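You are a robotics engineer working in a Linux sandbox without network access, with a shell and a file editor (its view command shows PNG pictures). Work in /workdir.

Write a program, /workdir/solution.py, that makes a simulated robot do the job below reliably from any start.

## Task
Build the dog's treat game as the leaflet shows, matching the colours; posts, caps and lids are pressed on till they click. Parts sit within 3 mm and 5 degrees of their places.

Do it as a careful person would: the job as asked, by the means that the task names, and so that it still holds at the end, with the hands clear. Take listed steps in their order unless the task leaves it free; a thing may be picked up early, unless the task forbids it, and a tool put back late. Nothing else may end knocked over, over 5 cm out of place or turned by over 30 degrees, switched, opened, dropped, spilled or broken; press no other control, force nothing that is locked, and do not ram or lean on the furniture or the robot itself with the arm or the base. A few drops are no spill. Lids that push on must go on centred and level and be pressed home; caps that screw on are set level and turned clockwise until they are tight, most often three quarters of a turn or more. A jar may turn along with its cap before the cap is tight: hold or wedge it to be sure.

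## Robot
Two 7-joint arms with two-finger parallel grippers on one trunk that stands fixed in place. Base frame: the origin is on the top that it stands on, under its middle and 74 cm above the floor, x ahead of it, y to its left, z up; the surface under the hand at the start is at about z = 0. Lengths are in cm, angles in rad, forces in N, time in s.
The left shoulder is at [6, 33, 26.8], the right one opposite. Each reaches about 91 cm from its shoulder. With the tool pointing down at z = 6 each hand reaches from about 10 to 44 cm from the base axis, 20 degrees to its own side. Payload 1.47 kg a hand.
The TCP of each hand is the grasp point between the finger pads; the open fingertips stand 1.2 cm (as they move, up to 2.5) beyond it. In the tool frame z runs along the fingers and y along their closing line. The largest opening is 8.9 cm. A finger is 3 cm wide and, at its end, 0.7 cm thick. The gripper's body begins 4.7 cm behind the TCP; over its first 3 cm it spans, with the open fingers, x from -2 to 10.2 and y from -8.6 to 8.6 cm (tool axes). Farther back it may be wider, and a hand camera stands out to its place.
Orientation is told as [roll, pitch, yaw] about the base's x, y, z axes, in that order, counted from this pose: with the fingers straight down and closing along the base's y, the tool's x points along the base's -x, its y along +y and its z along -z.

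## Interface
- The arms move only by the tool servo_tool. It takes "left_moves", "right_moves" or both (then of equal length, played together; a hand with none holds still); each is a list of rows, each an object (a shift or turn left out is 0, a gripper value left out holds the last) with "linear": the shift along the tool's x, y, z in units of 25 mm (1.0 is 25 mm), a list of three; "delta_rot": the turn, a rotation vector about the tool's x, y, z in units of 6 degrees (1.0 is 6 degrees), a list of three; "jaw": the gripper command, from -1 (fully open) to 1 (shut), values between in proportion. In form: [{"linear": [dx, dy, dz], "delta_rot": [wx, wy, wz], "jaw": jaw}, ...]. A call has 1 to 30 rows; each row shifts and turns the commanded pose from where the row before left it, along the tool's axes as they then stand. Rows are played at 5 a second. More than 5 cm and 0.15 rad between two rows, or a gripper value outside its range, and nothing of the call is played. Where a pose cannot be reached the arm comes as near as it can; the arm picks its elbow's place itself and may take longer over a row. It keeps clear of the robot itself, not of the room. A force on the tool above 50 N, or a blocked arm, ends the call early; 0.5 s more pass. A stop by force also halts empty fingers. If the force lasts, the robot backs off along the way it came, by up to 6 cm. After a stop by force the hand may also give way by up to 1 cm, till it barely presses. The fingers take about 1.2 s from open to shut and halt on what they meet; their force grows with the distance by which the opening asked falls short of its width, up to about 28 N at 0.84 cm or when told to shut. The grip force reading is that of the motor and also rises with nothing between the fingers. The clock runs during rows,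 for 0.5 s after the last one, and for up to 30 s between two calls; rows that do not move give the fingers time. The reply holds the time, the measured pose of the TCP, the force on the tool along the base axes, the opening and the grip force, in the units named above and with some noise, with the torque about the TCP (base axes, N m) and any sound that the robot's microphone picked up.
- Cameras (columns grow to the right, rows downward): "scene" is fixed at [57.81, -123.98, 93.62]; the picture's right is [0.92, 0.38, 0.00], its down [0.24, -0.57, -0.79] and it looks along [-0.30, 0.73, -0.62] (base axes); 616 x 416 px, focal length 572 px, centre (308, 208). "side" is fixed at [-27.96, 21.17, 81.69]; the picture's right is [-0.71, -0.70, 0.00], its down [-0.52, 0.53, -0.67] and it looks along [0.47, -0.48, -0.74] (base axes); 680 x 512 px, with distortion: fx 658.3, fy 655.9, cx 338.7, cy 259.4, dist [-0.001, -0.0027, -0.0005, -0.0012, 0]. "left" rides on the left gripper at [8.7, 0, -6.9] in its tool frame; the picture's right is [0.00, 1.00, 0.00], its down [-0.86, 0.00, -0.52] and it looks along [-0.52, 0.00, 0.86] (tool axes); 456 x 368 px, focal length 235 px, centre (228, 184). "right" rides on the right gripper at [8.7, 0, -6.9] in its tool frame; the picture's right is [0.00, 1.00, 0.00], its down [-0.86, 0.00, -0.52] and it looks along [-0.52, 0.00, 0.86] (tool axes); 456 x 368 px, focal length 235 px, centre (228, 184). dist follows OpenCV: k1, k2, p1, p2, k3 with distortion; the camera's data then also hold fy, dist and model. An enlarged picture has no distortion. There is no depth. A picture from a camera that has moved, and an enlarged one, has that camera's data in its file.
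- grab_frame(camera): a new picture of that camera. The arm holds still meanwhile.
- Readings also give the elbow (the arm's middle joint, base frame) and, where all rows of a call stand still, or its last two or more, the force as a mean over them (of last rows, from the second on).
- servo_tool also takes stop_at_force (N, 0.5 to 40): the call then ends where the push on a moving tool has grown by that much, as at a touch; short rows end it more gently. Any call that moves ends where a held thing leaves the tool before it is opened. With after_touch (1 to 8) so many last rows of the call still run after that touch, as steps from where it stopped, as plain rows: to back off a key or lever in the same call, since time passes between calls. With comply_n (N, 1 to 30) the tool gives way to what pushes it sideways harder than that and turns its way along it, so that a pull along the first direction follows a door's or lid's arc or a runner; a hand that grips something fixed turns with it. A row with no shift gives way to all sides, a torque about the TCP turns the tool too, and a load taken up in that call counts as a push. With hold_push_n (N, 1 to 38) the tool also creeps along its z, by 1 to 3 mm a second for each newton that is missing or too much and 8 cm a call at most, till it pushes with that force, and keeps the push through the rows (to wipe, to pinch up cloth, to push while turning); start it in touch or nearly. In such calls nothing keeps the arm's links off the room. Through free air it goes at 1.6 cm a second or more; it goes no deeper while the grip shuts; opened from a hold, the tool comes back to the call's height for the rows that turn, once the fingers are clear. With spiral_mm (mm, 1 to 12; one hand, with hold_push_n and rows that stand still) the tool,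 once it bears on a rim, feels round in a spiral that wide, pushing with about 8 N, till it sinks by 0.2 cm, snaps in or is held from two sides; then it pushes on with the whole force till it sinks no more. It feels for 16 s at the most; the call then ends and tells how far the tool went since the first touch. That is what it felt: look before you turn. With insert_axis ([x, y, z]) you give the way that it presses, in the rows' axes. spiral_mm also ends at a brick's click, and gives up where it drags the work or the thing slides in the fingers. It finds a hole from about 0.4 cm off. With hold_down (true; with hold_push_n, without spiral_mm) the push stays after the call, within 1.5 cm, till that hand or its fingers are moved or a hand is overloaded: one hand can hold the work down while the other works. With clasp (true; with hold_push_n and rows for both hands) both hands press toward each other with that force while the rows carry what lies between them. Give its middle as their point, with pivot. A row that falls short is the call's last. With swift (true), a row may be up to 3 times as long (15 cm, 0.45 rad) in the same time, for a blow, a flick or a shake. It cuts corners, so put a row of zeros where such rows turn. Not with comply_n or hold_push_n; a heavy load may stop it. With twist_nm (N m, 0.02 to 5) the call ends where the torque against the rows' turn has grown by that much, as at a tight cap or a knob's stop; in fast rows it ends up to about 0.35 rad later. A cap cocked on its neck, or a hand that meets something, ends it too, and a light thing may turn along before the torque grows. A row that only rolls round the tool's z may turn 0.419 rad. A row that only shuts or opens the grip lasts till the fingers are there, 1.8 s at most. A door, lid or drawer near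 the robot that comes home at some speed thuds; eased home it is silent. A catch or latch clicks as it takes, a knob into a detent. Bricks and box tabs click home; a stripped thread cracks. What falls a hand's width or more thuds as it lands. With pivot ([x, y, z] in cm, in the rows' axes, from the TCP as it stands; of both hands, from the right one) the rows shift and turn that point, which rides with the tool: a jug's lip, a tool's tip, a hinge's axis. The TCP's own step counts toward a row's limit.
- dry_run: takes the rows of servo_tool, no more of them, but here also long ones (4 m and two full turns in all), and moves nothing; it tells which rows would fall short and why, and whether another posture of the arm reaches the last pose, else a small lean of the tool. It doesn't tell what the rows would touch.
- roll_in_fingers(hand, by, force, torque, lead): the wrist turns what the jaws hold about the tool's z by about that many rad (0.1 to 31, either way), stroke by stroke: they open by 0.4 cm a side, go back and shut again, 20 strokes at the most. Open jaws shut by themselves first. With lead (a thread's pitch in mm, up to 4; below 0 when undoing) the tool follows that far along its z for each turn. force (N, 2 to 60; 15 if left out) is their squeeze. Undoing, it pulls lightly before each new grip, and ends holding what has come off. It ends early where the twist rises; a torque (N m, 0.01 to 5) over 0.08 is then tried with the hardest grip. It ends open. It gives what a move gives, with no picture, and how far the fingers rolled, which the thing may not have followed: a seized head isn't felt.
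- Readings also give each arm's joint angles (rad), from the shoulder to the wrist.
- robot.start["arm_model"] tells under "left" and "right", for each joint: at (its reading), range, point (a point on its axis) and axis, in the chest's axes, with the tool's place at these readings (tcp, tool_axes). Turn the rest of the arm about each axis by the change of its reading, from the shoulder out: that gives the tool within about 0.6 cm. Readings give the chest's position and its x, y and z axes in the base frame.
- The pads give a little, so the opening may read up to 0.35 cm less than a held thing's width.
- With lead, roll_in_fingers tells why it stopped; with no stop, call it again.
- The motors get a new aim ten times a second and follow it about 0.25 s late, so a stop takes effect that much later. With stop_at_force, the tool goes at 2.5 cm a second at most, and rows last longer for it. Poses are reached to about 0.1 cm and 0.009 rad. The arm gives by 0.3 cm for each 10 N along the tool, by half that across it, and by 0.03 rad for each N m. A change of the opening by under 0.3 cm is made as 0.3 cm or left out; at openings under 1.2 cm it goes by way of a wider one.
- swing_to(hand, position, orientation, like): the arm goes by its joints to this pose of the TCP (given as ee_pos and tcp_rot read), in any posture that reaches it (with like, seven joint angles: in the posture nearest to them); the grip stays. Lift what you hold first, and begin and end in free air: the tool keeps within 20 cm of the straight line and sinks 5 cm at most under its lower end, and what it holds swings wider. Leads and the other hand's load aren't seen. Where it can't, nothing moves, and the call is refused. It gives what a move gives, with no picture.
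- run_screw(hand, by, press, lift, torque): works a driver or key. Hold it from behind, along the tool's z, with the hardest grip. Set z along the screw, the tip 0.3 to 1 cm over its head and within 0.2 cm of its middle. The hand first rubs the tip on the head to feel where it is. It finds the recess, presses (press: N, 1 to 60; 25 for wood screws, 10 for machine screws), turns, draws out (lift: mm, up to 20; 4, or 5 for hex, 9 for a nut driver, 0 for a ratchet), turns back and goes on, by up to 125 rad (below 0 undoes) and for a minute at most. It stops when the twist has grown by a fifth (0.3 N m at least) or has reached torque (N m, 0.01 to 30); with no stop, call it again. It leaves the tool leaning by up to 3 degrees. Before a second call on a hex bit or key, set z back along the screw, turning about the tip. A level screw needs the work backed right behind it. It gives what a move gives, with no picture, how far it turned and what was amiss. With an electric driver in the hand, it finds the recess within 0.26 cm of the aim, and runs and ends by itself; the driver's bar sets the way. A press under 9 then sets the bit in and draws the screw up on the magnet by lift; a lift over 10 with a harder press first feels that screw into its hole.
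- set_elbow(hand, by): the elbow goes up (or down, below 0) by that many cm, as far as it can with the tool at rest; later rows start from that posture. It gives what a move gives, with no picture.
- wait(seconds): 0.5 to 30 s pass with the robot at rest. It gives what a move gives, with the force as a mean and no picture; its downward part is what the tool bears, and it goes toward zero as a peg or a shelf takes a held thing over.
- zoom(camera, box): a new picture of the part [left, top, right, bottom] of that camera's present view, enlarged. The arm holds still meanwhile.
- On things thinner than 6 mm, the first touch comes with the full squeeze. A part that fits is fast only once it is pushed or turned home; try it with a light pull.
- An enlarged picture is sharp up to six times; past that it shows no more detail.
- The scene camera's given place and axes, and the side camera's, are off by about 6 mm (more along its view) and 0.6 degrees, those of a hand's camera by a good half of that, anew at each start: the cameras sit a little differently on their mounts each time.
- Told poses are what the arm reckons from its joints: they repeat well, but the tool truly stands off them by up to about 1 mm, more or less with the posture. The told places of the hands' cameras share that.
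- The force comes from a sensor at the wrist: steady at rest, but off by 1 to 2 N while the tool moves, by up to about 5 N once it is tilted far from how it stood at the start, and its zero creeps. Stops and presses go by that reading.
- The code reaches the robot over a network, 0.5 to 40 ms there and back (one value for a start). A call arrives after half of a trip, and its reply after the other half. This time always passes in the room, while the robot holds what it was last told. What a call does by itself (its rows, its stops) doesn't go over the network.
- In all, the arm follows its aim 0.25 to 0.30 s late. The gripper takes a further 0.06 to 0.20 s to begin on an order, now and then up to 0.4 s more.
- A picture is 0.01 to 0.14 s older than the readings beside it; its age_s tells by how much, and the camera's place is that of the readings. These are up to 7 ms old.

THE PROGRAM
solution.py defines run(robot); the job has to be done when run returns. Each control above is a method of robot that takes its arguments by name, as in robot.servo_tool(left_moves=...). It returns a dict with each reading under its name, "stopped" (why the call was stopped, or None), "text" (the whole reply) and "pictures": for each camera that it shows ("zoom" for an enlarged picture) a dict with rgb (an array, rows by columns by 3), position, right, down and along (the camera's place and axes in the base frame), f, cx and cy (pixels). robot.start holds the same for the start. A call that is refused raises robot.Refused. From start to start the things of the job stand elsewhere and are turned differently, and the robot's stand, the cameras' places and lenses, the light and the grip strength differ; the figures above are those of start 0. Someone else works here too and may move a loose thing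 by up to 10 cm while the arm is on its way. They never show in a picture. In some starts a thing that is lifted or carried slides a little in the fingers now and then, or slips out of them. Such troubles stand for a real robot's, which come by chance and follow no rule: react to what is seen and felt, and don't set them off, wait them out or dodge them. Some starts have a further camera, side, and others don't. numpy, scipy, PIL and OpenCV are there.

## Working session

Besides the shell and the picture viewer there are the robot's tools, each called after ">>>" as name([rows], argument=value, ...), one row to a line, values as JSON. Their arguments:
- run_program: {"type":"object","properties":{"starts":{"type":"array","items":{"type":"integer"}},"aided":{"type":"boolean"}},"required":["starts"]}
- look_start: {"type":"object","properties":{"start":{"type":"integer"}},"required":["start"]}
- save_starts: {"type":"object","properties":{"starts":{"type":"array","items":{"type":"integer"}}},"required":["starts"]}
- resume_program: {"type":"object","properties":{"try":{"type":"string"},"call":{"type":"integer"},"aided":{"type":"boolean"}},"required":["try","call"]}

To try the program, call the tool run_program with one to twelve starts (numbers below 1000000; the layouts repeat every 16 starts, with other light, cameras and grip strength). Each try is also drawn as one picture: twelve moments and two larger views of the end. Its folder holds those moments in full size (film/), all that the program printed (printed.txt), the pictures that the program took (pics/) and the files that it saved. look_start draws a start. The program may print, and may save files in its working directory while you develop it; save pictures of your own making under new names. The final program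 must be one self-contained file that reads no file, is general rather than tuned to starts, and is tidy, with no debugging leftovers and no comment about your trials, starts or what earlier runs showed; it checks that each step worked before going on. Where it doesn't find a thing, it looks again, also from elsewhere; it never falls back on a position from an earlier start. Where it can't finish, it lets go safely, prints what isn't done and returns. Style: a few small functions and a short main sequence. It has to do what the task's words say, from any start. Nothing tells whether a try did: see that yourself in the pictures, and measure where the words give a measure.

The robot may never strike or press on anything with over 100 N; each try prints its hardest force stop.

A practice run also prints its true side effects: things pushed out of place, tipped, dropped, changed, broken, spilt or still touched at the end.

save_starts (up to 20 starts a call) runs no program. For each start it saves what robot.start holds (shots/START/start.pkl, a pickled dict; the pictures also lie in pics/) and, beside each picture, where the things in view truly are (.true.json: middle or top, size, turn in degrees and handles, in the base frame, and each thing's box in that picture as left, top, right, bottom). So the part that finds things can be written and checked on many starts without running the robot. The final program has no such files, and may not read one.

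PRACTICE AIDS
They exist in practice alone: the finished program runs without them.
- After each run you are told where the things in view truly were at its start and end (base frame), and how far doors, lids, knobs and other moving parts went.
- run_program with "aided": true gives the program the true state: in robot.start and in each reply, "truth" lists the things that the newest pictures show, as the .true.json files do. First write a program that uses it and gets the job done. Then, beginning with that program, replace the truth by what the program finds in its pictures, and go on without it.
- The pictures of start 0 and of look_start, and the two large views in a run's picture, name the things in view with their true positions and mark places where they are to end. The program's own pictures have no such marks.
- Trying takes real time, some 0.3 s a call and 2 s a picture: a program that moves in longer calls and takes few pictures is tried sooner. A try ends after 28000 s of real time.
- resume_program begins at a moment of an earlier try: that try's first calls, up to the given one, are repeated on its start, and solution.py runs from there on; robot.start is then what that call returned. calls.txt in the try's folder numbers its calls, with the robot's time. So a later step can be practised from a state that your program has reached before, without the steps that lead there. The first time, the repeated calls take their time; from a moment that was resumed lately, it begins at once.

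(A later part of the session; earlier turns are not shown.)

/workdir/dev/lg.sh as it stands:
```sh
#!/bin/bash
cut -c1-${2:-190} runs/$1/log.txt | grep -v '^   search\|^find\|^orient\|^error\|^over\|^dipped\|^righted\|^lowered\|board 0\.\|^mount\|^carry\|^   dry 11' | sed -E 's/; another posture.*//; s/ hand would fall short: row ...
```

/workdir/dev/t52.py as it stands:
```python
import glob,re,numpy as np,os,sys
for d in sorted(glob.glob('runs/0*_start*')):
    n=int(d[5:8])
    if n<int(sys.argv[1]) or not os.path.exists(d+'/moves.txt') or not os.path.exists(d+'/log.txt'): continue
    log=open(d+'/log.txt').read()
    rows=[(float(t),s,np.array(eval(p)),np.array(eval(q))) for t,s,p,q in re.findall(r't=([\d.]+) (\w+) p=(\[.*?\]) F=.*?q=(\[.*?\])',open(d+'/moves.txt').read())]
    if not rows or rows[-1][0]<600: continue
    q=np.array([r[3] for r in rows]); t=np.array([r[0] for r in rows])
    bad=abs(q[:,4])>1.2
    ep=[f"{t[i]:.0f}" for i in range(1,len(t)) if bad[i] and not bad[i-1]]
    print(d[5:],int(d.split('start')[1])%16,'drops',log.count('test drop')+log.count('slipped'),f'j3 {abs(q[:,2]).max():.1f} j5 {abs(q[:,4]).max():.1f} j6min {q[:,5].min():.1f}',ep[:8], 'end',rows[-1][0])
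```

>>> run_program(starts=[122,124,125,126,138,140,141,142], aided=true)

```text
start 122: the program ran to its end; ended at 887 s after 588 calls; force stops 0; side effects: none; picture: runs/065_start122/film.png
truly, at the start (base frame, cm): treat game board middle [23.7, -23.0, 1.4], turned -81.0 degrees; green cup middle [29.2, -43.3, 2.3], turned 101.0 degrees; green cup middle [35.5, -56.5, 2.3], turned 71.0 degrees; green cup middle [30.6, -66.9, 2.3], turned 81.0 degrees; treat tube middle [18.5, -46.7, 5.0], turned -70.0 degrees; treat tube middle [21.7, -64.3, 5.0], turned -118.0 degrees; red post middle [17.4, 15.8, 6.0], turned -114.0 degrees; red post cap middle [15.8, 6.2, 1.0], turned -51.0 degrees; yellow post middle [8.7, 2.8, 6.0], turned -57.0 degrees; yellow post cap middle [24.3, 4.5, 1.0], turned -85.0 degrees; blue post middle [12.5, -3.2, 6.0], turned -115.0 degrees; blue post cap middle [20.0, -1.6, 1.0], turned -84.0 degrees; orange lid middle [43.5, -0.8, 0.8], turned 98.0 degrees; orange lid middle [26.5, 14.3, 0.8], turned 107.0 degrees; leaflet middle [62.0, -23.5, 13.3], turned -98.0 degrees
truly, at the end (base frame, cm): treat game board middle [23.8, -22.9, 1.4], turned -80.0 degrees; green cup middle [21.2, -33.2, 4.2], turned 139.0 degrees; green cup middle [17.9, -14.0, 4.2], turned -113.0 degrees; green cup middle [19.6, -23.6, 4.2], turned 46.0 degrees; treat tube middle [28.6, -27.0, 9.1], turned 100.0 degrees; treat tube middle [27.0, -17.5, 9.1], turned 100.0 degrees; red post middle [26.2, -12.7, 6.9], turned -80.0 degrees; red post cap middle [26.2, -12.7, 12.7], turned 9.0 degrees; yellow post middle [27.8, -22.2, 6.9], turned -81.0 degrees; yellow post cap middle [27.8, -22.2, 12.7], turned 9.0 degrees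; blue post middle [29.4, -31.7, 6.9], turned 100.0 degrees; blue post cap middle [29.4, -31.7, 12.8], turned 100.0 degrees; orange lid middle [27.0, -17.5, 13.8], turned 162.0 degrees; orange lid middle [28.6, -27.0, 13.8], turned 148.0 degrees
yellow cap: it is not where it was
The game is built.

start 124: the program ran to its end; ended at 837 s after 561 calls; force stops 0; side effects: none; picture: runs/065_start124/film.png
truly, at the start (base frame, cm): treat game board middle [24.1, -23.1, 1.4], turned -79.0 degrees; green cup middle [30.7, -44.8, 2.3], turned 97.0 degrees; green cup middle [31.8, -56.4, 2.3], turned 90.0 degrees; green cup middle [42.1, -64.8, 2.3], turned 105.0 degrees; treat tube middle [21.9, -48.2, 5.0], turned -98.0 degrees; treat tube middle [13.6, -63.8, 5.0], turned -114.0 degrees; red post middle [10.1, 0.3, 6.0], turned -111.0 degrees; red post cap middle [24.1, 13.2, 1.0], turned -93.0 degrees; yellow post middle [17.0, 8.7, 6.0], turned -114.0 degrees; yellow post cap middle [29.3, 3.3, 1.0], turned -63.0 degrees; blue post middle [17.6, -0.8, 6.0], turned -77.0 degrees; blue post cap middle [39.2, -9.8, 1.0], turned -109.0 degrees; orange lid middle [47.8, -3.0, 0.8], turned 78.0 degrees; orange lid middle [37.2, 14.5, 0.8], turned 83.0 degrees; leaflet middle [56.5, -37.3, 13.3], turned -107.0 degrees
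truly, at the end (base frame, cm): treat game board middle [24.1, -23.0, 1.4], turned -79.0 degrees; green cup middle [19.8, -23.8, 4.2], turned -115.0 degrees; green cup middle [21.7, -33.4, 4.2], turned 51.0 degrees; green cup middle [17.9, -14.3, 4.2], turned -58.0 degrees; treat tube middle [29.0, -27.1, 9.1], turned 101.0 degrees; treat tube middle [27.1, -17.6, 9.1], turned 101.0 degrees; red post middle [26.2, -12.8, 6.9], turned 101.0 degrees; red post cap middle [26.2, -12.8, 12.8], turned -79.0 degrees; yellow post middle [28.0, -22.3, 6.9], turned -80.0 degrees; yellow post cap middle [28.0, -22.3, 12.7], turned 11.0 degrees; blue post middle [29.8, -31.7, 6.9], turned 101.0 degrees; blue post cap middle [29.8, -31.7, 12.7], turned 101.0 degrees; orange lid middle [27.1, -17.6, 13.8], turned 149.0 degrees; orange lid middle [29.0, -27.1, 13.8], turned 130.0 degrees
The game is built.

start 125: the program ran to its end; ended at 535 s after 352 calls; force stops 0; side effects: none; picture: runs/065_start125/film.png
truly, at the start (base frame, cm): treat game board middle [25.8, -22.1, 1.4], turned -92.0 degrees; green cup middle [36.2, -43.4, 2.3], turned 86.0 degrees; green cup middle [31.0, -56.7, 2.3], turned 86.0 degrees; green cup middle [30.9, -68.7, 2.3], turned 93.0 degrees; treat tube middle [19.6, -45.2, 5.0], turned -87.0 degrees; treat tube middle [22.0, -57.2, 5.0], turned -82.0 degrees; red post middle [8.4, 6.3, 6.0], turned -56.0 degrees; red post cap middle [17.0, 7.8, 1.0], turned -98.0 degrees; yellow post middle [9.1, -7.3, 6.0], turned -124.0 degrees; yellow post cap middle [20.1, -3.2, 1.0], turned -94.0 degrees; blue post middle [8.5, -15.0, 6.0], turned -67.0 degrees; blue post cap middle [29.9, 1.0, 1.0], turned -88.0 degrees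; orange lid middle [41.3, 2.3, 0.8], turned 72.0 degrees; orange lid middle [40.3, 10.6, 0.8], turned 64.0 degrees; leaflet middle [55.0, -24.6, 13.3], turned -81.0 degrees
truly, at the end (base frame, cm): treat game board middle [25.9, -22.1, 1.4], turned -92.0 degrees; green cup middle [36.2, -43.4, 2.3], turned 86.0 degrees; green cup middle [31.0, -56.7, 2.3], turned 86.0 degrees; green cup middle [30.9, -68.7, 2.3], turned 93.0 degrees; treat tube middle [19.6, -45.2, 5.0], turned -87.0 degrees; treat tube middle [22.0, -57.2, 5.0], turned -82.0 degrees; red post middle [30.2, -12.6, 6.9], turned -92.0 degrees; red post cap middle [17.0, 7.8, 1.0], turned -98.0 degrees; yellow post middle [9.4, -18.2, 1.5], turned -124.0 degrees; yellow post cap middle [20.1, -3.2, 1.0], turned -94.0 degrees; blue post middle [29.6, -31.8, 6.9], turned 88.0 degrees; blue post cap middle [29.9, 1.0, 1.0], turned -88.0 degrees; orange lid middle [41.3, 2.3, 0.8], turned 72.0 degrees; orange lid middle [40.3, 10.6, 0.8], turned 64.0 degrees
yellow post: it slipped out of the fingers
blue post: it is not where it was
yellow post: the left hand fell short of its aim
yellow post: the left hand fell short of its aim
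yellow post: the left hand fell short of its aim
yellow post: the left hand fell short of its aim
yellow post: the left hand fell short of its aim
yellow post: the left hand fell short of its aim
yellow post: the left hand fell short of its aim
yellow post: the left hand fell short of its aim
yellow post: the left hand fell short of its aim
yellow post: the left hand fell short of its aim
yellow post: the left hand fell short of its aim
yellow post: the left hand fell short of its aim
the kit: the left hand fell short of its aim
the kit: the left hand fell short of its aim
the kit: the left hand fell short of its aim
Not done: yellow post, tube, tube, red cap, yellow cap, blue cap, orange lid, orange lid, green cup, green cup, green cup

start 126: the program ran to its end; ended at 852 s after 574 calls; force stops 0; side effects: none; picture: runs/065_start126/film.png
truly, at the start (base frame, cm): treat game board middle [24.0, -26.5, 1.4], turned -92.0 degrees; green cup middle [38.2, -35.4, 2.3], turned 62.0 degrees; green cup middle [39.3, -44.3, 2.3], turned 94.0 degrees; green cup middle [33.6, -66.2, 2.3], turned 117.0 degrees; treat tube middle [16.8, -48.6, 5.0], turned -58.0 degrees; treat tube middle [14.1, -62.6, 5.0], turned -85.0 degrees; red post middle [12.4, 9.9, 6.0], turned -83.0 degrees; red post cap middle [21.5, 11.0, 1.0], turned -113.0 degrees; yellow post middle [9.3, -6.2, 6.0], turned -61.0 degrees; yellow post cap middle [41.3, -6.8, 1.0], turned -77.0 degrees; blue post middle [15.0, -7.2, 6.0], turned -61.0 degrees; blue post cap middle [22.6, -6.9, 1.0], turned -103.0 degrees; orange lid middle [37.5, 3.0, 0.8], turned 98.0 degrees; orange lid middle [46.2, 9.8, 0.8], turned 105.0 degrees; leaflet middle [59.2, -32.8, 13.3],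 turned -83.0 degrees
truly, at the end (base frame, cm): treat game board middle [24.0, -26.8, 1.4], turned -92.0 degrees; green cup middle [20.0, -17.0, 4.2], turned -156.0 degrees; green cup middle [19.7, -26.6, 4.2], turned -11.0 degrees; green cup middle [19.3, -36.1, 4.2], turned -97.0 degrees; treat tube middle [27.8, -31.9, 9.1], turned 88.0 degrees; treat tube middle [28.1, -22.3, 9.1], turned 88.0 degrees; red post middle [28.3, -17.3, 6.9], turned -92.0 degrees; red post cap middle [28.3, -17.3, 12.7], turned -92.0 degrees; yellow post middle [28.0, -26.9, 6.9], turned -92.0 degrees; yellow post cap middle [28.0, -26.9, 12.7], turned -2.0 degrees; blue post middle [27.6, -36.5, 6.9], turned 88.0 degrees; blue post cap middle [27.6, -36.5, 12.7], turned 88.0 degrees; orange lid middle [28.2, -22.3, 13.8], turned 135.0 degrees; orange lid middle [27.8, -31.9, 13.8], turned 157.0 degrees
The game is built.

start 138: the program ran to its end; ended at 934 s after 614 calls; force stops 0; side effects: none; picture: runs/065_start138/film.png
truly, at the start (base frame, cm): treat game board middle [23.8, -23.0, 1.4], turned -81.0 degrees; green cup middle [29.3, -43.3, 2.3], turned 101.0 degrees; green cup middle [35.5, -56.5, 2.3], turned 71.0 degrees; green cup middle [30.6, -66.9, 2.3], turned 81.0 degrees; treat tube middle [18.5, -46.7, 5.0], turned -70.0 degrees; treat tube middle [21.8, -64.2, 5.0], turned -118.0 degrees; red post middle [17.4, 15.8, 6.0], turned -114.0 degrees; red post cap middle [15.7, 6.2, 1.0], turned -51.0 degrees; yellow post middle [8.7, 2.8, 6.0], turned -57.0 degrees; yellow post cap middle [24.3, 4.5, 1.0], turned -85.0 degrees; blue post middle [12.5, -3.2, 6.0], turned -115.0 degrees; blue post cap middle [20.0, -1.6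, 1.0], turned -84.0 degrees; orange lid middle [43.5, -0.8, 0.8], turned 98.0 degrees; orange lid middle [26.4, 14.3, 0.8], turned 107.0 degrees; leaflet middle [62.0, -23.5, 13.3], turned -98.0 degrees
truly, at the end (base frame, cm): treat game board middle [24.0, -22.4, 1.4], turned -81.0 degrees; green cup middle [21.4, -32.7, 4.2], turned 144.0 degrees; green cup middle [19.8, -23.0, 4.2], turned 23.0 degrees; green cup middle [18.2, -13.5, 4.2], turned -76.0 degrees; treat tube middle [28.8, -26.7, 9.1], turned 99.0 degrees; treat tube middle [27.3, -17.2, 9.1], turned 99.0 degrees; red post middle [26.5, -12.3, 6.9], turned -81.0 degrees; red post cap middle [26.5, -12.3, 12.7], turned 9.0 degrees; yellow post middle [28.0, -21.8, 6.9], turned -81.0 degrees; yellow post cap middle [28.0, -21.8, 12.7], turned 9.0 degrees; blue post middle [29.5, -31.3, 6.9], turned 99.0 degrees; blue post cap middle [29.5, -31.3, 12.7], turned 99.0 degrees; orange lid middle [28.8, -26.7, 13.8], turned 164.0 degrees; orange lid middle [27.3, -17.2, 13.8], turned 137.0 degrees
yellow cap: it is not where it was
The game is built.

start 140: the program ran to its end; ended at 881 s after 579 calls; force stops 0; side effects: none; picture: runs/065_start140/film.png
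truly, at the start (base frame, cm): treat game board middle [24.1, -23.1, 1.4], turned -79.0 degrees; green cup middle [30.7, -44.8, 2.3], turned 97.0 degrees; green cup middle [31.8, -56.4, 2.3], turned 90.0 degrees; green cup middle [42.1, -64.8, 2.3], turned 105.0 degrees; treat tube middle [21.9, -48.2, 5.0], turned -98.0 degrees; treat tube middle [13.6, -63.8, 5.0], turned -114.0 degrees; red post middle [10.1, 0.3, 6.0], turned -111.0 degrees; red post cap middle [24.1, 13.1, 1.0], turned -93.0 degrees; yellow post middle [17.0, 8.7, 6.0], turned -114.0 degrees; yellow post cap middle [29.3, 3.2, 1.0], turned -63.0 degrees; blue post middle [17.6, -0.8, 6.0], turned -77.0 degrees; blue post cap middle [39.2, -9.8, 1.0], turned -109.0 degrees; orange lid middle [47.8, -3.0, 0.8], turned 78.0 degrees; orange lid middle [37.2, 14.5, 0.8], turned 83.0 degrees; leaflet middle [56.4, -37.3, 13.3], turned -107.0 degrees
truly, at the end (base frame, cm): treat game board middle [24.0, -23.1, 1.4], turned -79.0 degrees; green cup middle [19.7, -23.9, 4.2], turned -76.0 degrees; green cup middle [18.0, -14.4, 4.2], turned -85.0 degrees; green cup middle [21.7, -33.4, 4.2], turned -156.0 degrees; treat tube middle [27.1, -17.8, 9.1], turned 101.0 degrees; treat tube middle [28.8, -27.0, 9.1], turned 101.0 degrees; red post middle [26.1, -12.9, 6.9], turned 101.0 degrees; red post cap middle [26.1, -12.9, 12.7], turned -79.0 degrees; yellow post middle [28.0, -22.4, 6.9], turned -80.0 degrees; yellow post cap middle [28.0, -22.4, 12.7], turned 10.0 degrees; blue post middle [29.8, -31.8, 6.9], turned 101.0 degrees; blue post cap middle [29.8, -31.8, 12.7], turned 101.0 degrees; orange lid middle [27.1, -17.8, 13.8], turned 145.0 degrees; orange lid middle [28.8, -27.0, 13.8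], turned 129.0 degrees
The game is built.

start 141: the program ran to its end; ended at 841 s after 577 calls; force stops 0; side effects: none; picture: runs/065_start141/film.png
truly, at the start (base frame, cm): treat game board middle [25.8, -22.1, 1.4], turned -92.0 degrees; green cup middle [36.2, -43.4, 2.3], turned 86.0 degrees; green cup middle [31.0, -56.7, 2.3], turned 86.0 degrees; green cup middle [30.9, -68.7, 2.3], turned 93.0 degrees; treat tube middle [19.6, -45.2, 5.0], turned -87.0 degrees; treat tube middle [22.0, -57.2, 5.0], turned -82.0 degrees; red post middle [8.4, 6.3, 6.0], turned -56.0 degrees; red post cap middle [17.0, 7.8, 1.0], turned -98.0 degrees; yellow post middle [9.1, -7.3, 6.0], turned -124.0 degrees; yellow post cap middle [20.1, -3.2, 1.0], turned -94.0 degrees; blue post middle [8.5, -15.0, 6.0], turned -67.0 degrees; blue post cap middle [29.9, 1.0, 1.0], turned -88.0 degrees; orange lid middle [41.3, 2.3, 0.8], turned 72.0 degrees; orange lid middle [40.3, 10.6, 0.8], turned 64.0 degrees; leaflet middle [55.0, -24.6, 13.3], turned -81.0 degrees
truly, at the end (base frame, cm): treat game board middle [25.8, -21.9, 1.4], turned -92.0 degrees; green cup middle [21.2, -31.4, 4.2], turned 123.0 degrees; green cup middle [21.8, -12.2, 4.2], turned -104.0 degrees; green cup middle [21.6, -21.8, 4.2], turned -63.0 degrees; treat tube middle [29.7, -27.0, 9.1], turned 88.0 degrees; treat tube middle [30.0, -17.3, 9.1], turned 88.0 degrees; red post middle [30.1, -12.5, 6.9], turned -92.0 degrees; red post cap middle [30.1, -12.4, 12.8], turned -92.0 degrees; yellow post middle [29.8, -22.1, 6.9], turned 88.0 degrees; yellow post cap middle [29.8, -22.1, 12.7], turned 178.0 degrees; blue post middle [29.5, -31.7, 6.9], turned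 -92.0 degrees; blue post cap middle [29.5, -31.7, 12.7], turned -92.0 degrees; orange lid middle [30.0, -17.3, 13.8], turned 87.0 degrees; orange lid middle [29.7, -27.0, 13.8], turned 90.0 degrees
yellow cap: it is not where it was
The game is built.

start 142: the program ran to its end; ended at 843 s after 568 calls; force stops 0; side effects: none; picture: runs/065_start142/film.png
truly, at the start (base frame, cm): treat game board middle [24.0, -26.5, 1.4], turned -92.0 degrees; green cup middle [38.2, -35.4, 2.3], turned 62.0 degrees; green cup middle [39.3, -44.3, 2.3], turned 94.0 degrees; green cup middle [33.6, -66.3, 2.3], turned 117.0 degrees; treat tube middle [16.7, -48.6, 5.0], turned -58.0 degrees; treat tube middle [14.0, -62.6, 5.0], turned -85.0 degrees; red post middle [12.4, 9.9, 6.0], turned -83.0 degrees; red post cap middle [21.5, 11.0, 1.0], turned -113.0 degrees; yellow post middle [9.3, -6.2, 6.0], turned -61.0 degrees; yellow post cap middle [41.3, -6.8, 1.0], turned -77.0 degrees; blue post middle [15.0, -7.2, 6.0], turned -61.0 degrees; blue post cap middle [22.6, -6.9, 1.0], turned -103.0 degrees; orange lid middle [37.5, 2.9, 0.8], turned 98.0 degrees; orange lid middle [46.2, 9.8, 0.8], turned 105.0 degrees; leaflet middle [59.2, -32.8, 13.3], turned -83.0 degrees
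truly, at the end (base frame, cm): treat game board middle [24.0, -26.5, 1.4], turned -92.0 degrees; green cup middle [19.9, -16.7, 4.2], turned -157.0 degrees; green cup middle [19.8, -26.4, 4.2], turned 21.0 degrees; green cup middle [19.4, -35.9, 4.2], turned -145.0 degrees; treat tube middle [27.9, -31.6, 9.1], turned 88.0 degrees; treat tube middle [28.1, -21.9, 9.1], turned 88.0 degrees; red post middle [28.3, -17.0, 6.9], turned -92.0 degrees; red post cap middle [28.3, -17.0, 12.7], turned -92.0 degrees; yellow post middle [28.0, -26.6, 6.9], turned -92.0 degrees; yellow post cap middle [28.0, -26.6, 12.7], turned -2.0 degrees; blue post middle [27.7, -36.2, 6.9], turned 88.0 degrees; blue post cap middle [27.7, -36.2, 12.7], turned 89.0 degrees; orange lid middle [27.9, -31.6, 13.8], turned 137.0 degrees; orange lid middle [28.1, -21.9, 13.8], turned 136.0 degrees
the kit: the right hand fell short of its aim
The game is built.
```

```bash
cd /workdir; cp dev/final_v8.py solution.py; python3 dev/t52.py 65; bash dev/lg.sh 065_start125 200 | sed -n 1,60p; awk '{t=substr($1,3)+0; if(t>=385&&t<=470) print}' runs/065_start125/moves.txt | sed -E 's/F=\[[^]]*\] //' | cut -c1-230 | head -50
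```

```text
065_start122 10 drops 0 j3 1.8 j5 1.2 j6min -0.1 ['777'] end 887.1
065_start124 12 drops 0 j3 0.9 j5 0.4 j6min 0.5 [] end 837.0
065_start126 14 drops 0 j3 1.7 j5 2.3 j6min 0.2 ['781'] end 851.8
065_start138 10 drops 0 j3 1.7 j5 1.3 j6min -0.1 ['826', '876'] end 934.4
065_start140 12 drops 0 j3 3.0 j5 1.2 j6min -0.0 ['824'] end 880.6
065_start141 13 drops 0 j3 1.7 j5 0.9 j6min 0.5 [] end 841.2
065_start142 14 drops 0 j3 3.1 j5 3.0 j6min -1.7 ['730', '771'] end 842.5
===== red post
plan red post right 0.32 build [39.42 1.51 11.45 -0.85 0. -0. ] [31.54 0.7 12.34 0.84 0. -0. ]
fit#3 t=96.7 red post 0.96 [8.28 6.32 5.99] 124.46
plan red post right -9.54 build [39.39 1.51 11.43 -0.91 0. -0. ] [31.54 0.7 12.34 -0.73 -0. -0. ]
last look 0.97 0.08
fit#4 t=116.7 red post 0.77 [ 29.9 -12.59 20.74] 88.52 [-0.1 0.08 11.39][-0.32 0.63 90.1 ] [-0.02 0.02 11.37][-0.18 0. 90.16]
pressed 5 0.16 0
 ! t=142.4 stopped in row 7 (right hand): the force on the tool changed by as much as was asked; the commanded pose now l ['heard: snap']
pressed 22 0.04 1
fit#8 t=144.7 red post 0.88 [ 30.15 -12.52 6.82] 88.11
===== yellow post
plan yellow post right 0.27 build [25.61 1.44 11.47 -0.18 0. -0. ] [26.16 0.43 12.36 1.11 0. -0. ]
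fit#9 t=155.2 yellow post 0.61 [ 8.99 -7.25 5.99] 56.24
plan yellow post right -8.46 build [25.93 1.46 11.43 -0.47 -0. 0. ] [26.16 0.43 12.35 1.11 0. -0. ]
last look 0.95 0.04
 ! t=170.2 stopped in row 5 (right hand): the held thing left the tool; the commanded pose is now the measured one ['heard: thud']
TROUBLE 1 t=170.2 yellow post it slipped out of the fingers
fit#11 t=198.1 yellow post 0.93 [ 12.29 -16.57 1.4 ] 27.87 [ 9.48 -11.27 1.44][-87.62 21.99 -21.66]
 truth yellow post [-0.01 -0.07 -0.1 ] 90 90
===== yellow post
===== blue post
plan blue post right 7.15 build [10.91 0.72 11.82 -0.25 0.13 0.5 ] [23.61 0.08 12.7 1.46 -0.52 0.06]
TROUBLE 2 t=207.4 blue post it is not where it was
fit#13 t=234.4 blue post 0.88 [ 11.56 -22.51 1.41] -116.26 [ 8.68 -17.24 1.44][-47.31 80.48 48.12]
 truth blue post [-0.04 -0.11 -0.09] 90 90
===== blue post
plan blue post right 48.54 drag [12.97 1.01 6.38 2.49 0.36 0.48] [17.09 1.87 6.38 1.64 0.6 0.04]
slid [-0.02 -0.15 -0.55]
fit#15 t=289.3 blue post 0.98 [ -0.23 -17.47 1.32] 26.29 [ -3.14 -12.22 1.33][-48.7 79.53 46.07]
 truth blue post [-0.13 -0.07 -0.18] 90 90
plan blue post right 31.82 stand [17.56 1.96 2.89 0.12 -0.02 0.15] [36. -1.36 2.89 -1.84 0.14 -0.04]
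fit#16 t=299.4 blue post 0.95 [ -0.17 -17.38 1.49] -63.99
plan blue post right 21.75 stand [17.62 1.95 2.89 0.13 -0.02 0.15] [36. -1.36 2.89 -1.84 0.14 -0.04]
last look 0.91 0.03
set down [ 0.03 -0.05 0. ] [-0.98 0.07 -0.39 2.66 0.45 0.41 1.41]
plan blue post right 14.61 stand [36.34 -1.33 3.11 1.27 -0.5 0.15] [36. -1.36 6.42 1.3 1.01 -0.28]
fit#17 t=352.5 blue post 0.97 [ 14.39 -68.32 1.49] 170.41
plan blue post right 4.59 stand [36.43 -1.33 3.11 1.27 -0.5 0.15] [36. -1.36 6.42 1.3 1.01 -0.28]
last look 0.98 0.10
set down [-0.11 0.01 -0.05] [ 0.13 -0.57 -2.04 2.54 0.73 0.8 -2.47]
plan blue post right 0.02 build [36.48 -1.32 11.43 -0.32 0. -0. ] [23.54 0.05 12.31 -0.09 -0. 0. ]
fit#18 t=392.5 blue post 0.96 [ 15.06 -68.27 5.99] 176.44
plan blue post right -9.98 build [36.42 -1.32 11.43 -0.31 -0. 0. ] [23.54 0.05 12.31 -0.09 -0. 0. ]
last look 0.96 0.08
fit#19 t=413.3 blue post 0.78 [ 29.43 -31.69 20.76] -91.62 [-0.09 -0.06 11.49][ -0.1 0.44 -90.04] [-0.02 -0.05 11.48][ 0.09 0.27 -89.96]
 ! t=426.8 ['heard: snap']
fit#23 t=431.7 blue post 0.87 [ 29.59 -31.79 6.89] -91.73
 dry 25 right: joint 1, 2 at its end (1 is at the shoulder); short by 3.2 cm and 0.0 rad
no reach right 35.02 [18.38 1.24 2.96 -2.32 -0.22 0.2 ] [49. -1.36 3.02 -1.3 -0.29 -0.08] True
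 dry 25 right: joint 1, 2 at its end (1 is at the shoulder); short by 2.5 cm and 0.0 rad
no reach right 35.34 [18.21 1.23 2.82 -2.31 -0.11 0.1 ] [49. -1.36 2.89 -1.3 -0.14 -0.04] True
 dry 25 right: the arm would meet the robot's body; short by 10.3 cm and 0.0 rad
no reach right 36.68 [18.57 1.25 3.03 -2.33 -0.33 0.31] [49. -1.36 3.1 -1.3 -0.43 -0.12] True
 dry 25 right: joint 1, 2 at its end (1 is at the shoulder); short by 2.2 cm and 0.0 rad
no reach right 39.22 [18.21 1.23 2.82 0.83 -0.11 0.1 ] [49. -1.36 2.89 1.84 -0.14 -0.04] True
 dry 25 right: joint 1, 2 at its end (1 is at the shoulder); short by 1.6 cm and 0.0 rad
no reach right 39.93 [18.06 1.22 2.66 0.84 -0. -0. ] [49. -1.36 2.73 1.84 0. 0. ] True
 dry 25 right: joint 1, 2 at its end (1 is at the shoulder); short by 3.1 cm and 0.0 rad
no reach right 40.31 [18.38 1.24 2.96 0.82 -0.22 0.2 ] [49. -1.36 3.02 1.84 -0.29 -0.08] True
 dry 25 right: the arm would meet the robot's body; short by 17.6 cm and 0.0 rad
t=386.6 right p=[9.55, -68.01, 32.11] gap=5.01 q=[-0.028, 0.466, -2.231, 2.255, 1.094, 2.007, -2.365] el=[16.21, -37.4, 54.39]  []
t=391.4 right p=[15.17, -68.29, 20.38] gap=5.01 q=[0.079, 1.569, -2.108, 2.316, 1.192, 1.958, -0.677] el=[35.6, -35.21, 29.59]  []
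t=392.5 right p=[15.18, -68.3, 20.4] gap=5.01 q=[0.079, 1.569, -2.108, 2.316, 1.192, 1.957, -0.677] el=[35.6, -35.21, 29.59]  []
t=394.7 right p=[15.18, -68.3, 20.4] gap=5.01 q=[0.079, 1.569, -2.108, 2.316, 1.192, 1.957, -0.677] el=[35.6, -35.21, 29.59]  []
t=395.4 right p=[15.1, -68.39, 20.4] gap=5.01 q=[0.075, 1.567, -2.105, 2.309, 1.189, 1.957, -0.677] el=[35.51, -35.3, 29.62]  []
t=398.0 right p=[15.06, -68.24, 15.34] gap=5.01 q=[0.127, 1.634, -1.99, 2.398, 1.295, 1.899, -0.668] el=[35.71, -33.98, 27.12]  []
t=399.1 right p=[15.05, -68.25, 15.37] gap=5.01 q=[0.127, 1.634, -1.99, 2.398, 1.295, 1.899, -0.668] el=[35.71, -33.98, 27.12]  []
t=401.4 right p=[15.07, -68.26, 11.5] gap=5.01 q=[0.164, 1.677, -1.887, 2.447, 1.393, 1.857, -0.656] el=[35.7, -33.1, 25.31]  []
t=402.7 right p=[15.09, -68.27, 11.47] gap=3.0 q=[0.169, 1.679, -1.887, 2.449, 1.393, 1.852, -0.654] el=[35.7, -32.99, 25.29]  []
t=404.5 right p=[15.04, -68.2, 14.52] gap=3.0 q=[0.141, 1.644, -1.967, 2.414, 1.316, 1.885, -0.665] el=[35.79, -33.6, 26.69]  []
t=406.6 right p=[15.04, -68.22, 14.48] gap=3.0 q=[1.068, 0.319, -2.396, 2.539, 0.284, 0.86, 0.093] el=[11.81, -29.89, 55.78]  []
t=408.1 right p=[15.09, -68.14, 28.63] gap=3.0 q=[1.108, 0.487, -2.553, 2.25, 0.271, 1.314, 0.063] el=[13.0, -25.51, 54.7]  []
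t=412.2 right p=[29.49, -31.69, 26.24] gap=3.0 q=[2.175, 1.189, -2.512, 2.583, 0.581, 1.649, -0.621] el=[-5.99, -10.22, 41.7]  []
t=413.3 right p=[29.48, -31.73, 26.25] gap=3.0 q=[2.173, 1.187, -2.512, 2.583, 0.581, 1.649, -0.621] el=[-5.99, -10.22, 41.7]  []
t=416.3 right p=[30.3, -31.07, 16.28] gap=3.0 q=[2.208, 1.185, -2.192, 2.745, 0.752, 1.438, -0.571] el=[-5.99, -9.6, 40.71]  []
t=417.4 right p=[30.3, -31.09, 14.96] gap=3.0 q=[2.203, 1.168, -2.155, 2.765, 0.784, 1.408, -0.576] el=[-5.71, -9.6, 40.9]  []
t=420.2 right p=[30.36, -31.06, 14.01] gap=3.0 q=[2.199, 1.159, -2.124, 2.779, 0.812, 1.386, -0.571] el=[-5.51, -9.52, 41.11]  []
t=424.1 right p=[29.74, -31.73, 13.81] gap=3.0 q=[2.241, 1.192, -2.203, 2.861, 0.859, 1.363, -0.63] el=[-6.88, -9.91, 40.5]  []
t=426.8 right p=[29.57, -31.79, 12.4] gap=3.0 q=[2.271, 1.176, -2.176, 2.901, 0.902, 1.309, -0.639] el=[-7.42, -10.41, 40.82]  ['heard: snap']
t=428.8 right p=[29.57, -31.78, 12.4] gap=4.17 q=[2.271, 1.178, -2.176, 2.902, 0.902, 1.309, -0.639] el=[-7.42, -10.41, 40.82]  []
t=430.6 right p=[29.46, -31.76, 20.59] gap=4.17 q=[2.218, 1.236, -2.405, 2.738, 0.689, 1.529, -0.628] el=[-7.11, -9.79, 40.08]  []
t=431.7 right p=[29.45, -31.75, 20.51] gap=4.17 q=[2.217, 1.234, -2.403, 2.738, 0.689, 1.529, -0.628] el=[-7.11, -9.81, 40.21]  []
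t=433.1 right p=[29.5, -31.78, 26.04] gap=4.17 q=[2.183, 1.197, -2.513, 2.595, 0.583, 1.637, -0.618] el=[-6.3, -10.2, 41.4]  []
t=434.6 right p=[29.5, -31.77, 25.95] gap=4.17 q=[2.981, 0.899, -2.983, 2.644, 0.122, 1.382, -0.054] el=[-13.28, -29.0, 49.09]  []
t=442.1 right p=[29.49, -31.76, 25.98] gap=4.17 q=[2.978, 0.901, -2.981, 2.644, 0.124, 1.382, -0.056] el=[-13.28, -29.0, 49.09]  []
t=443.6 right p=[29.53, -31.76, 41.98] gap=4.17 q=[2.449, 0.85, -2.786, 2.094, 0.274, 1.841, -0.344] el=[-7.28, -19.59, 49.81]  []
t=447.8 right p=[16.18, -59.1, 45.0] gap=4.17 q=[1.384, 0.611, -2.824, 1.899, 0.187, 1.827, -0.25] el=[10.0, -20.81, 53.68]  []
t=453.3 left p=[33.07, 39.94, 44.97] gap=0.0 q=[-0.265, -0.565, 0.007, 1.908, 0.005, 1.799, 0.002] el=[-4.9, 29.99, 54.42]  []
t=459.8 left p=[23.73, -8.74, 33.25] gap=0.0 q=[0.609, -0.012, 0.426, 1.756, 0.253, 1.51, -1.847] el=[8.41, 28.71, 56.2]  []
t=462.2 left p=[18.03, -12.89, 12.24] gap=0.0 q=[0.71, 0.265, 0.517, 2.072, 0.19, 0.96, -2.068] el=[13.5, 23.18, 53.89]  []
t=466.5 left p=[15.36, -12.76, 3.41] gap=0.0 q=[0.777, 0.428, 0.503, 2.168, 0.117, 0.7, -2.016] el=[15.92, 19.71, 51.51]  []
```

View /workdir/runs/065_start125/film.png

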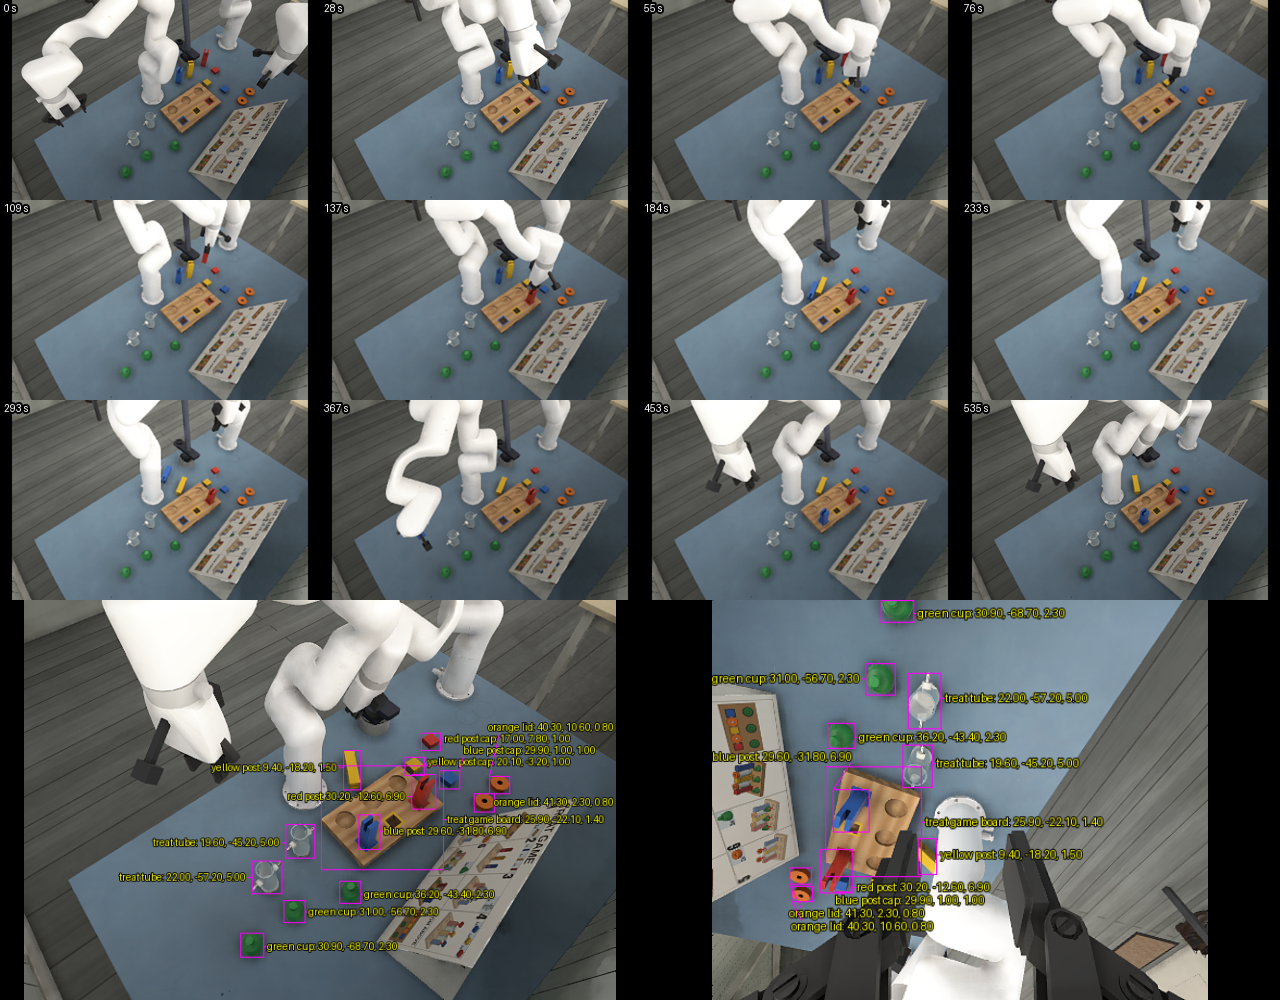

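```bash
cd /workdir; bash dev/lg.sh 065_start125 200 | sed -n 61,80p; awk '{t=substr($1,3)+0; if(t>=466&&t<=492) print}' runs/065_start125/moves.txt | sed -E 's/F=\[[^]]*\] //' | cut -c1-260 | head -24; for s in 122 138 141; do echo "# $s"; grep -B9 -A3 "TROUBLE" runs/065_start$s/log.txt | cut -c1-150; done
```

```text
no reach right 49.56 [18.67 1.26 3.05 0.81 -0.38 0.36] [49. -1.36 3.11 1.84 -0.5 -0.14] True
 dry 25 left: the arm would meet the other arm; short by 7.7 cm and 0.122 rad
no reach left 51.48 [49.2 -1.45 2.82 0.37 0.05 -0.14] [36. -0.74 2.89 -1.3 -0.14 -0.04] True
 dry 16 right: joint 1, 7 at its end (1 is at the shoulder); short by 5.1 cm and 0.524 rad
no reach right 45.56 [18.33 1.18 6.24 2.72 0.12 0.27] [18.37 1.9 6.24 1.99 0.27 0.12] True
plan yellow post left 46.31 push [46.71 -1.37 3.46 -1.8 -0.29 0.07] [45.5 -1.65 3.46 -1.52 -0.3 -0.01]
slid [-0.01 0.02 0.08]
TROUBLE 3 t=477.5 yellow post the left hand fell short of its aim
TROUBLE 4 t=481.7 yellow post the left hand fell short of its aim
TROUBLE 5 t=485.9 yellow post the left hand fell short of its aim
TROUBLE 6 t=490.2 yellow post the left hand fell short of its aim
TROUBLE 7 t=494.4 yellow post the left hand fell short of its aim
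TROUBLE 8 t=498.6 yellow post the left hand fell short of its aim
TROUBLE 9 t=502.8 yellow post the left hand fell short of its aim
TROUBLE 10 t=507.1 yellow post the left hand fell short of its aim
TROUBLE 11 t=511.3 yellow post the left hand fell short of its aim
TROUBLE 12 t=515.5 yellow post the left hand fell short of its aim
TROUBLE 13 t=519.7 yellow post the left hand fell short of its aim
TROUBLE 14 t=524.0 yellow post the left hand fell short of its aim
TROUBLE 15 t=526.3 None the left hand fell short of its aim
t=466.5 left p=[15.36, -12.76, 3.41] gap=0.0 q=[0.777, 0.428, 0.503, 2.168, 0.117, 0.7, -2.016] el=[15.92, 19.71, 51.51]  []
t=472.5 left p=[2.35, -12.33, 3.54] gap=0.0 q=[0.923, 0.377, 0.625, 2.295, 0.164, 0.565, -1.799] el=[12.49, 19.39, 52.52]  []
t=474.5 left p=[2.37, -12.31, 3.5] gap=0.0 q=[0.922, 0.379, 0.625, 2.295, 0.164, 0.565, -1.801] el=[12.49, 19.39, 52.52]  []
t=475.6 left p=[3.55, -12.29, 7.3] gap=0.0 q=[0.857, 0.274, 0.667, 2.281, 0.216, 0.681, -1.84] el=[11.3, 21.9, 53.91]  []
t=476.8 left p=[3.57, -12.21, 16.39] gap=0.0 q=[0.792, 0.058, 0.712, 2.199, 0.328, 0.951, -1.869] el=[7.49, 26.61, 55.8]  []
t=477.5 left p=[3.58, -12.2, 16.59] gap=0.0 q=[0.792, 0.054, 0.71, 2.196, 0.33, 0.96, -1.869] el=[7.49, 26.61, 55.8]  []
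t=479.5 left p=[3.58, -12.19, 16.58] gap=0.0 q=[0.792, 0.054, 0.71, 2.196, 0.33, 0.96, -1.869] el=[7.49, 26.61, 55.8]  []
t=480.2 left p=[3.58, -12.19, 16.58] gap=0.0 q=[0.792, 0.054, 0.71, 2.196, 0.33, 0.96, -1.869] el=[7.49, 26.61, 55.8]  []
t=481.0 left p=[3.58, -12.19, 16.58] gap=0.0 q=[0.792, 0.054, 0.71, 2.196, 0.33, 0.96, -1.869] el=[7.49, 26.61, 55.8]  []
t=481.7 left p=[3.58, -12.19, 16.58] gap=0.0 q=[0.792, 0.054, 0.71, 2.196, 0.33, 0.96, -1.869] el=[7.49, 26.61, 55.8]  []
t=483.7 left p=[3.58, -12.19, 16.58] gap=0.0 q=[0.792, 0.054, 0.71, 2.196, 0.33, 0.96, -1.869] el=[7.49, 26.61, 55.8]  []
t=484.5 left p=[3.58, -12.19, 16.58] gap=0.0 q=[0.792, 0.054, 0.71, 2.196, 0.33, 0.96, -1.869] el=[7.49, 26.61, 55.8]  []
t=485.2 left p=[3.58, -12.19, 16.58] gap=0.0 q=[0.792, 0.054, 0.71, 2.196, 0.33, 0.96, -1.869] el=[7.49, 26.61, 55.8]  []
t=485.9 left p=[3.58, -12.19, 16.58] gap=0.0 q=[0.792, 0.054, 0.71, 2.196, 0.33, 0.96, -1.869] el=[7.49, 26.61, 55.8]  []
t=487.9 left p=[3.58, -12.19, 16.58] gap=0.0 q=[0.792, 0.054, 0.71, 2.196, 0.33, 0.96, -1.869] el=[7.49, 26.61, 55.8]  []
t=488.7 left p=[3.58, -12.19, 16.58] gap=0.0 q=[0.792, 0.054, 0.71, 2.196, 0.33, 0.96, -1.869] el=[7.49, 26.61, 55.8]  []
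t=489.4 left p=[3.58, -12.19, 16.58] gap=0.0 q=[0.792, 0.054, 0.71, 2.196, 0.33, 0.96, -1.869] el=[7.49, 26.61, 55.8]  []
t=490.2 left p=[3.58, -12.19, 16.58] gap=0.0 q=[0.792, 0.054, 0.71, 2.196, 0.33, 0.96, -1.869] el=[7.49, 26.61, 55.8]  []
# 122
plan yellow cap right 1.07 build [41.7   1.12  2.65  0.54 -0.   -0.  ] [24.29  0.46 14.32  1.28 -0.   -0.  ]
   search yellow cap 0.62
find yellow cap 0.99 [24.2   4.55  0.96]
   search orange lid 0.60
find orange lid 1.00 [43.36 -0.74  0.85]
orient yellow cap [ 0.    0.   -0.06 -0.06]
fit#37 t=424.4 yellow cap 0.99 [24.2   4.54  0.99] 4.59
plan yellow cap right -8.93 build [41.72  1.12  2.65  0.53  0.    0.  ] [24.29  0.46 14.32  1.28 -0.   -0.  ]
last look 0.00 0.00
TROUBLE 1 t=430.4 yellow cap it is not where it was
fit#38 t=446.5 board 0.94 [ 23.77 -22.82   1.43] -80.23
   search yellow cap 0.61
   search yellow cap 0.62
# 138
plan yellow cap right 1.08 build [41.74  1.12  2.66  0.53  0.    0.  ] [24.36  0.47 14.34  1.28 -0.    0.  ]
   search yellow cap 0.62
find yellow cap 0.99 [24.22  4.55  0.97]
   search orange lid 0.62
find orange lid 1.00 [43.35 -0.72  0.9 ]
orient yellow cap [ 0.    0.   -0.06 -0.06]
fit#37 t=434.7 yellow cap 0.99 [24.22  4.56  0.99] 4.59
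plan yellow cap right -8.93 build [41.75  1.12  2.65  0.53  0.    0.  ] [24.36  0.47 14.34  1.28 -0.    0.  ]
last look 0.00 0.00
TROUBLE 1 t=440.5 yellow cap it is not where it was
fit#38 t=457.2 board 0.92 [ 23.75 -22.73   1.44] -79.90
   search yellow cap 0.55
   search yellow cap 0.62
# 141
plan yellow cap right 0.97 build [33.11  1.13  2.51  0.39 -0.   -0.  ] [26.19  0.43 14.34  1.11 -0.    0.  ]
   search yellow cap 0.62
find yellow cap 1.00 [20.09 -3.23  0.92]
   search blue cap 0.62
find blue cap 1.00 [30.    0.96  0.85]
orient yellow cap [ 0.    0.   -0.06 -0.06]
fit#37 t=397.9 yellow cap 0.99 [20.09 -3.21  0.99] -3.80
plan yellow cap right -9.04 build [32.96  1.13  2.65  0.38 -0.   -0.  ] [26.19  0.43 14.34  1.11  0.    0.  ]
last look 0.00 0.00
TROUBLE 1 t=403.6 yellow cap it is not where it was
fit#38 t=417.1 board 0.91 [ 25.81 -22.02   1.46] -91.54
   search yellow cap 0.57
   search yellow cap 0.60
```

```bash
cd /workdir; for s in 122 138 141; do echo "# $s"; grep -A14 "TROUBLE" runs/065_start$s/log.txt | grep -v search | cut -c1-150 | head -7; done; ls runs/065_start122/pics | sed -n 1,2p; grep -n "42[4-9]\.\|43[0-1]\." runs/065_start122/calls.txt; ls runs/065_start122/pics | grep png | awk -F_ '$1>330 && $1<400' | tr '\n' ' '
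```

```text
# 122
TROUBLE 1 t=430.4 yellow cap it is not where it was
fit#38 t=446.5 board 0.94 [ 23.77 -22.82   1.43] -80.23
orient yellow cap [ 0.    0.   -0.12 -0.12]
fit#39 t=462.0 yellow cap 0.95 [31.67  0.    0.99] 2.66 [31.68 -0.   -0.01][-0.22 -0.23  2.66]
    truth yellow post cap [-0.03  0.   -0.01] 0 0
find blue cap 0.79 [19.79 -1.79  0.86]
find orange lid 0.98 [43.55 -0.9   0.75]
# 138
TROUBLE 1 t=440.5 yellow cap it is not where it was
fit#38 t=457.2 board 0.92 [ 23.75 -22.73   1.44] -79.90
orient yellow cap [ 0.    0.   -0.12 -0.12]
fit#39 t=471.4 yellow cap 0.96 [33.4   5.38  1.05] 4.33 [33.4   5.37  0.05][-0.54  0.32  4.33]
    truth yellow post cap [-0.1   0.08  0.05] 0 1
find blue cap 0.74 [19.71 -1.77  0.82]
find orange lid 1.00 [26.38 14.33  0.94]
# 141
TROUBLE 1 t=403.6 yellow cap it is not where it was
fit#38 t=417.1 board 0.91 [ 25.81 -22.02   1.46] -91.54
orient yellow cap [ 0.    0.   -0.11 -0.11]
fit#39 t=431.4 yellow cap 0.95 [24.24  4.92  0.96] 84.24 [24.24  4.93 -0.04][ 0.48 -0.28 84.24]
    truth yellow post cap [-0.06 -0.08 -0.04] 0 1
find blue cap 0.80 [30.    0.67  0.82]
find orange lid 0.97 [41.5   2.19  0.81]
000_left.json
000_left.png
279:279 424.4 s wait
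280:280 424.4 s grab_frame
281:281 424.8 s zoom
282:282 425.1 s dry_run
283:283 425.9 s servo_tool
284:284 426.6 s servo_tool
285:285 429.3 s servo_tool
286:286 430.4 s wait
287:287 430.4 s grab_frame
337_right.png 341_right.png 345_right.png 346_zoom.png 349_right.png 350_zoom.png 355_right.png 356_zoom.png 363_right.png 370_right.png 371_zoom.png 372_zoom.png 387_right.png 388_zoom.png 397_right.png 398_zoom.png 
```

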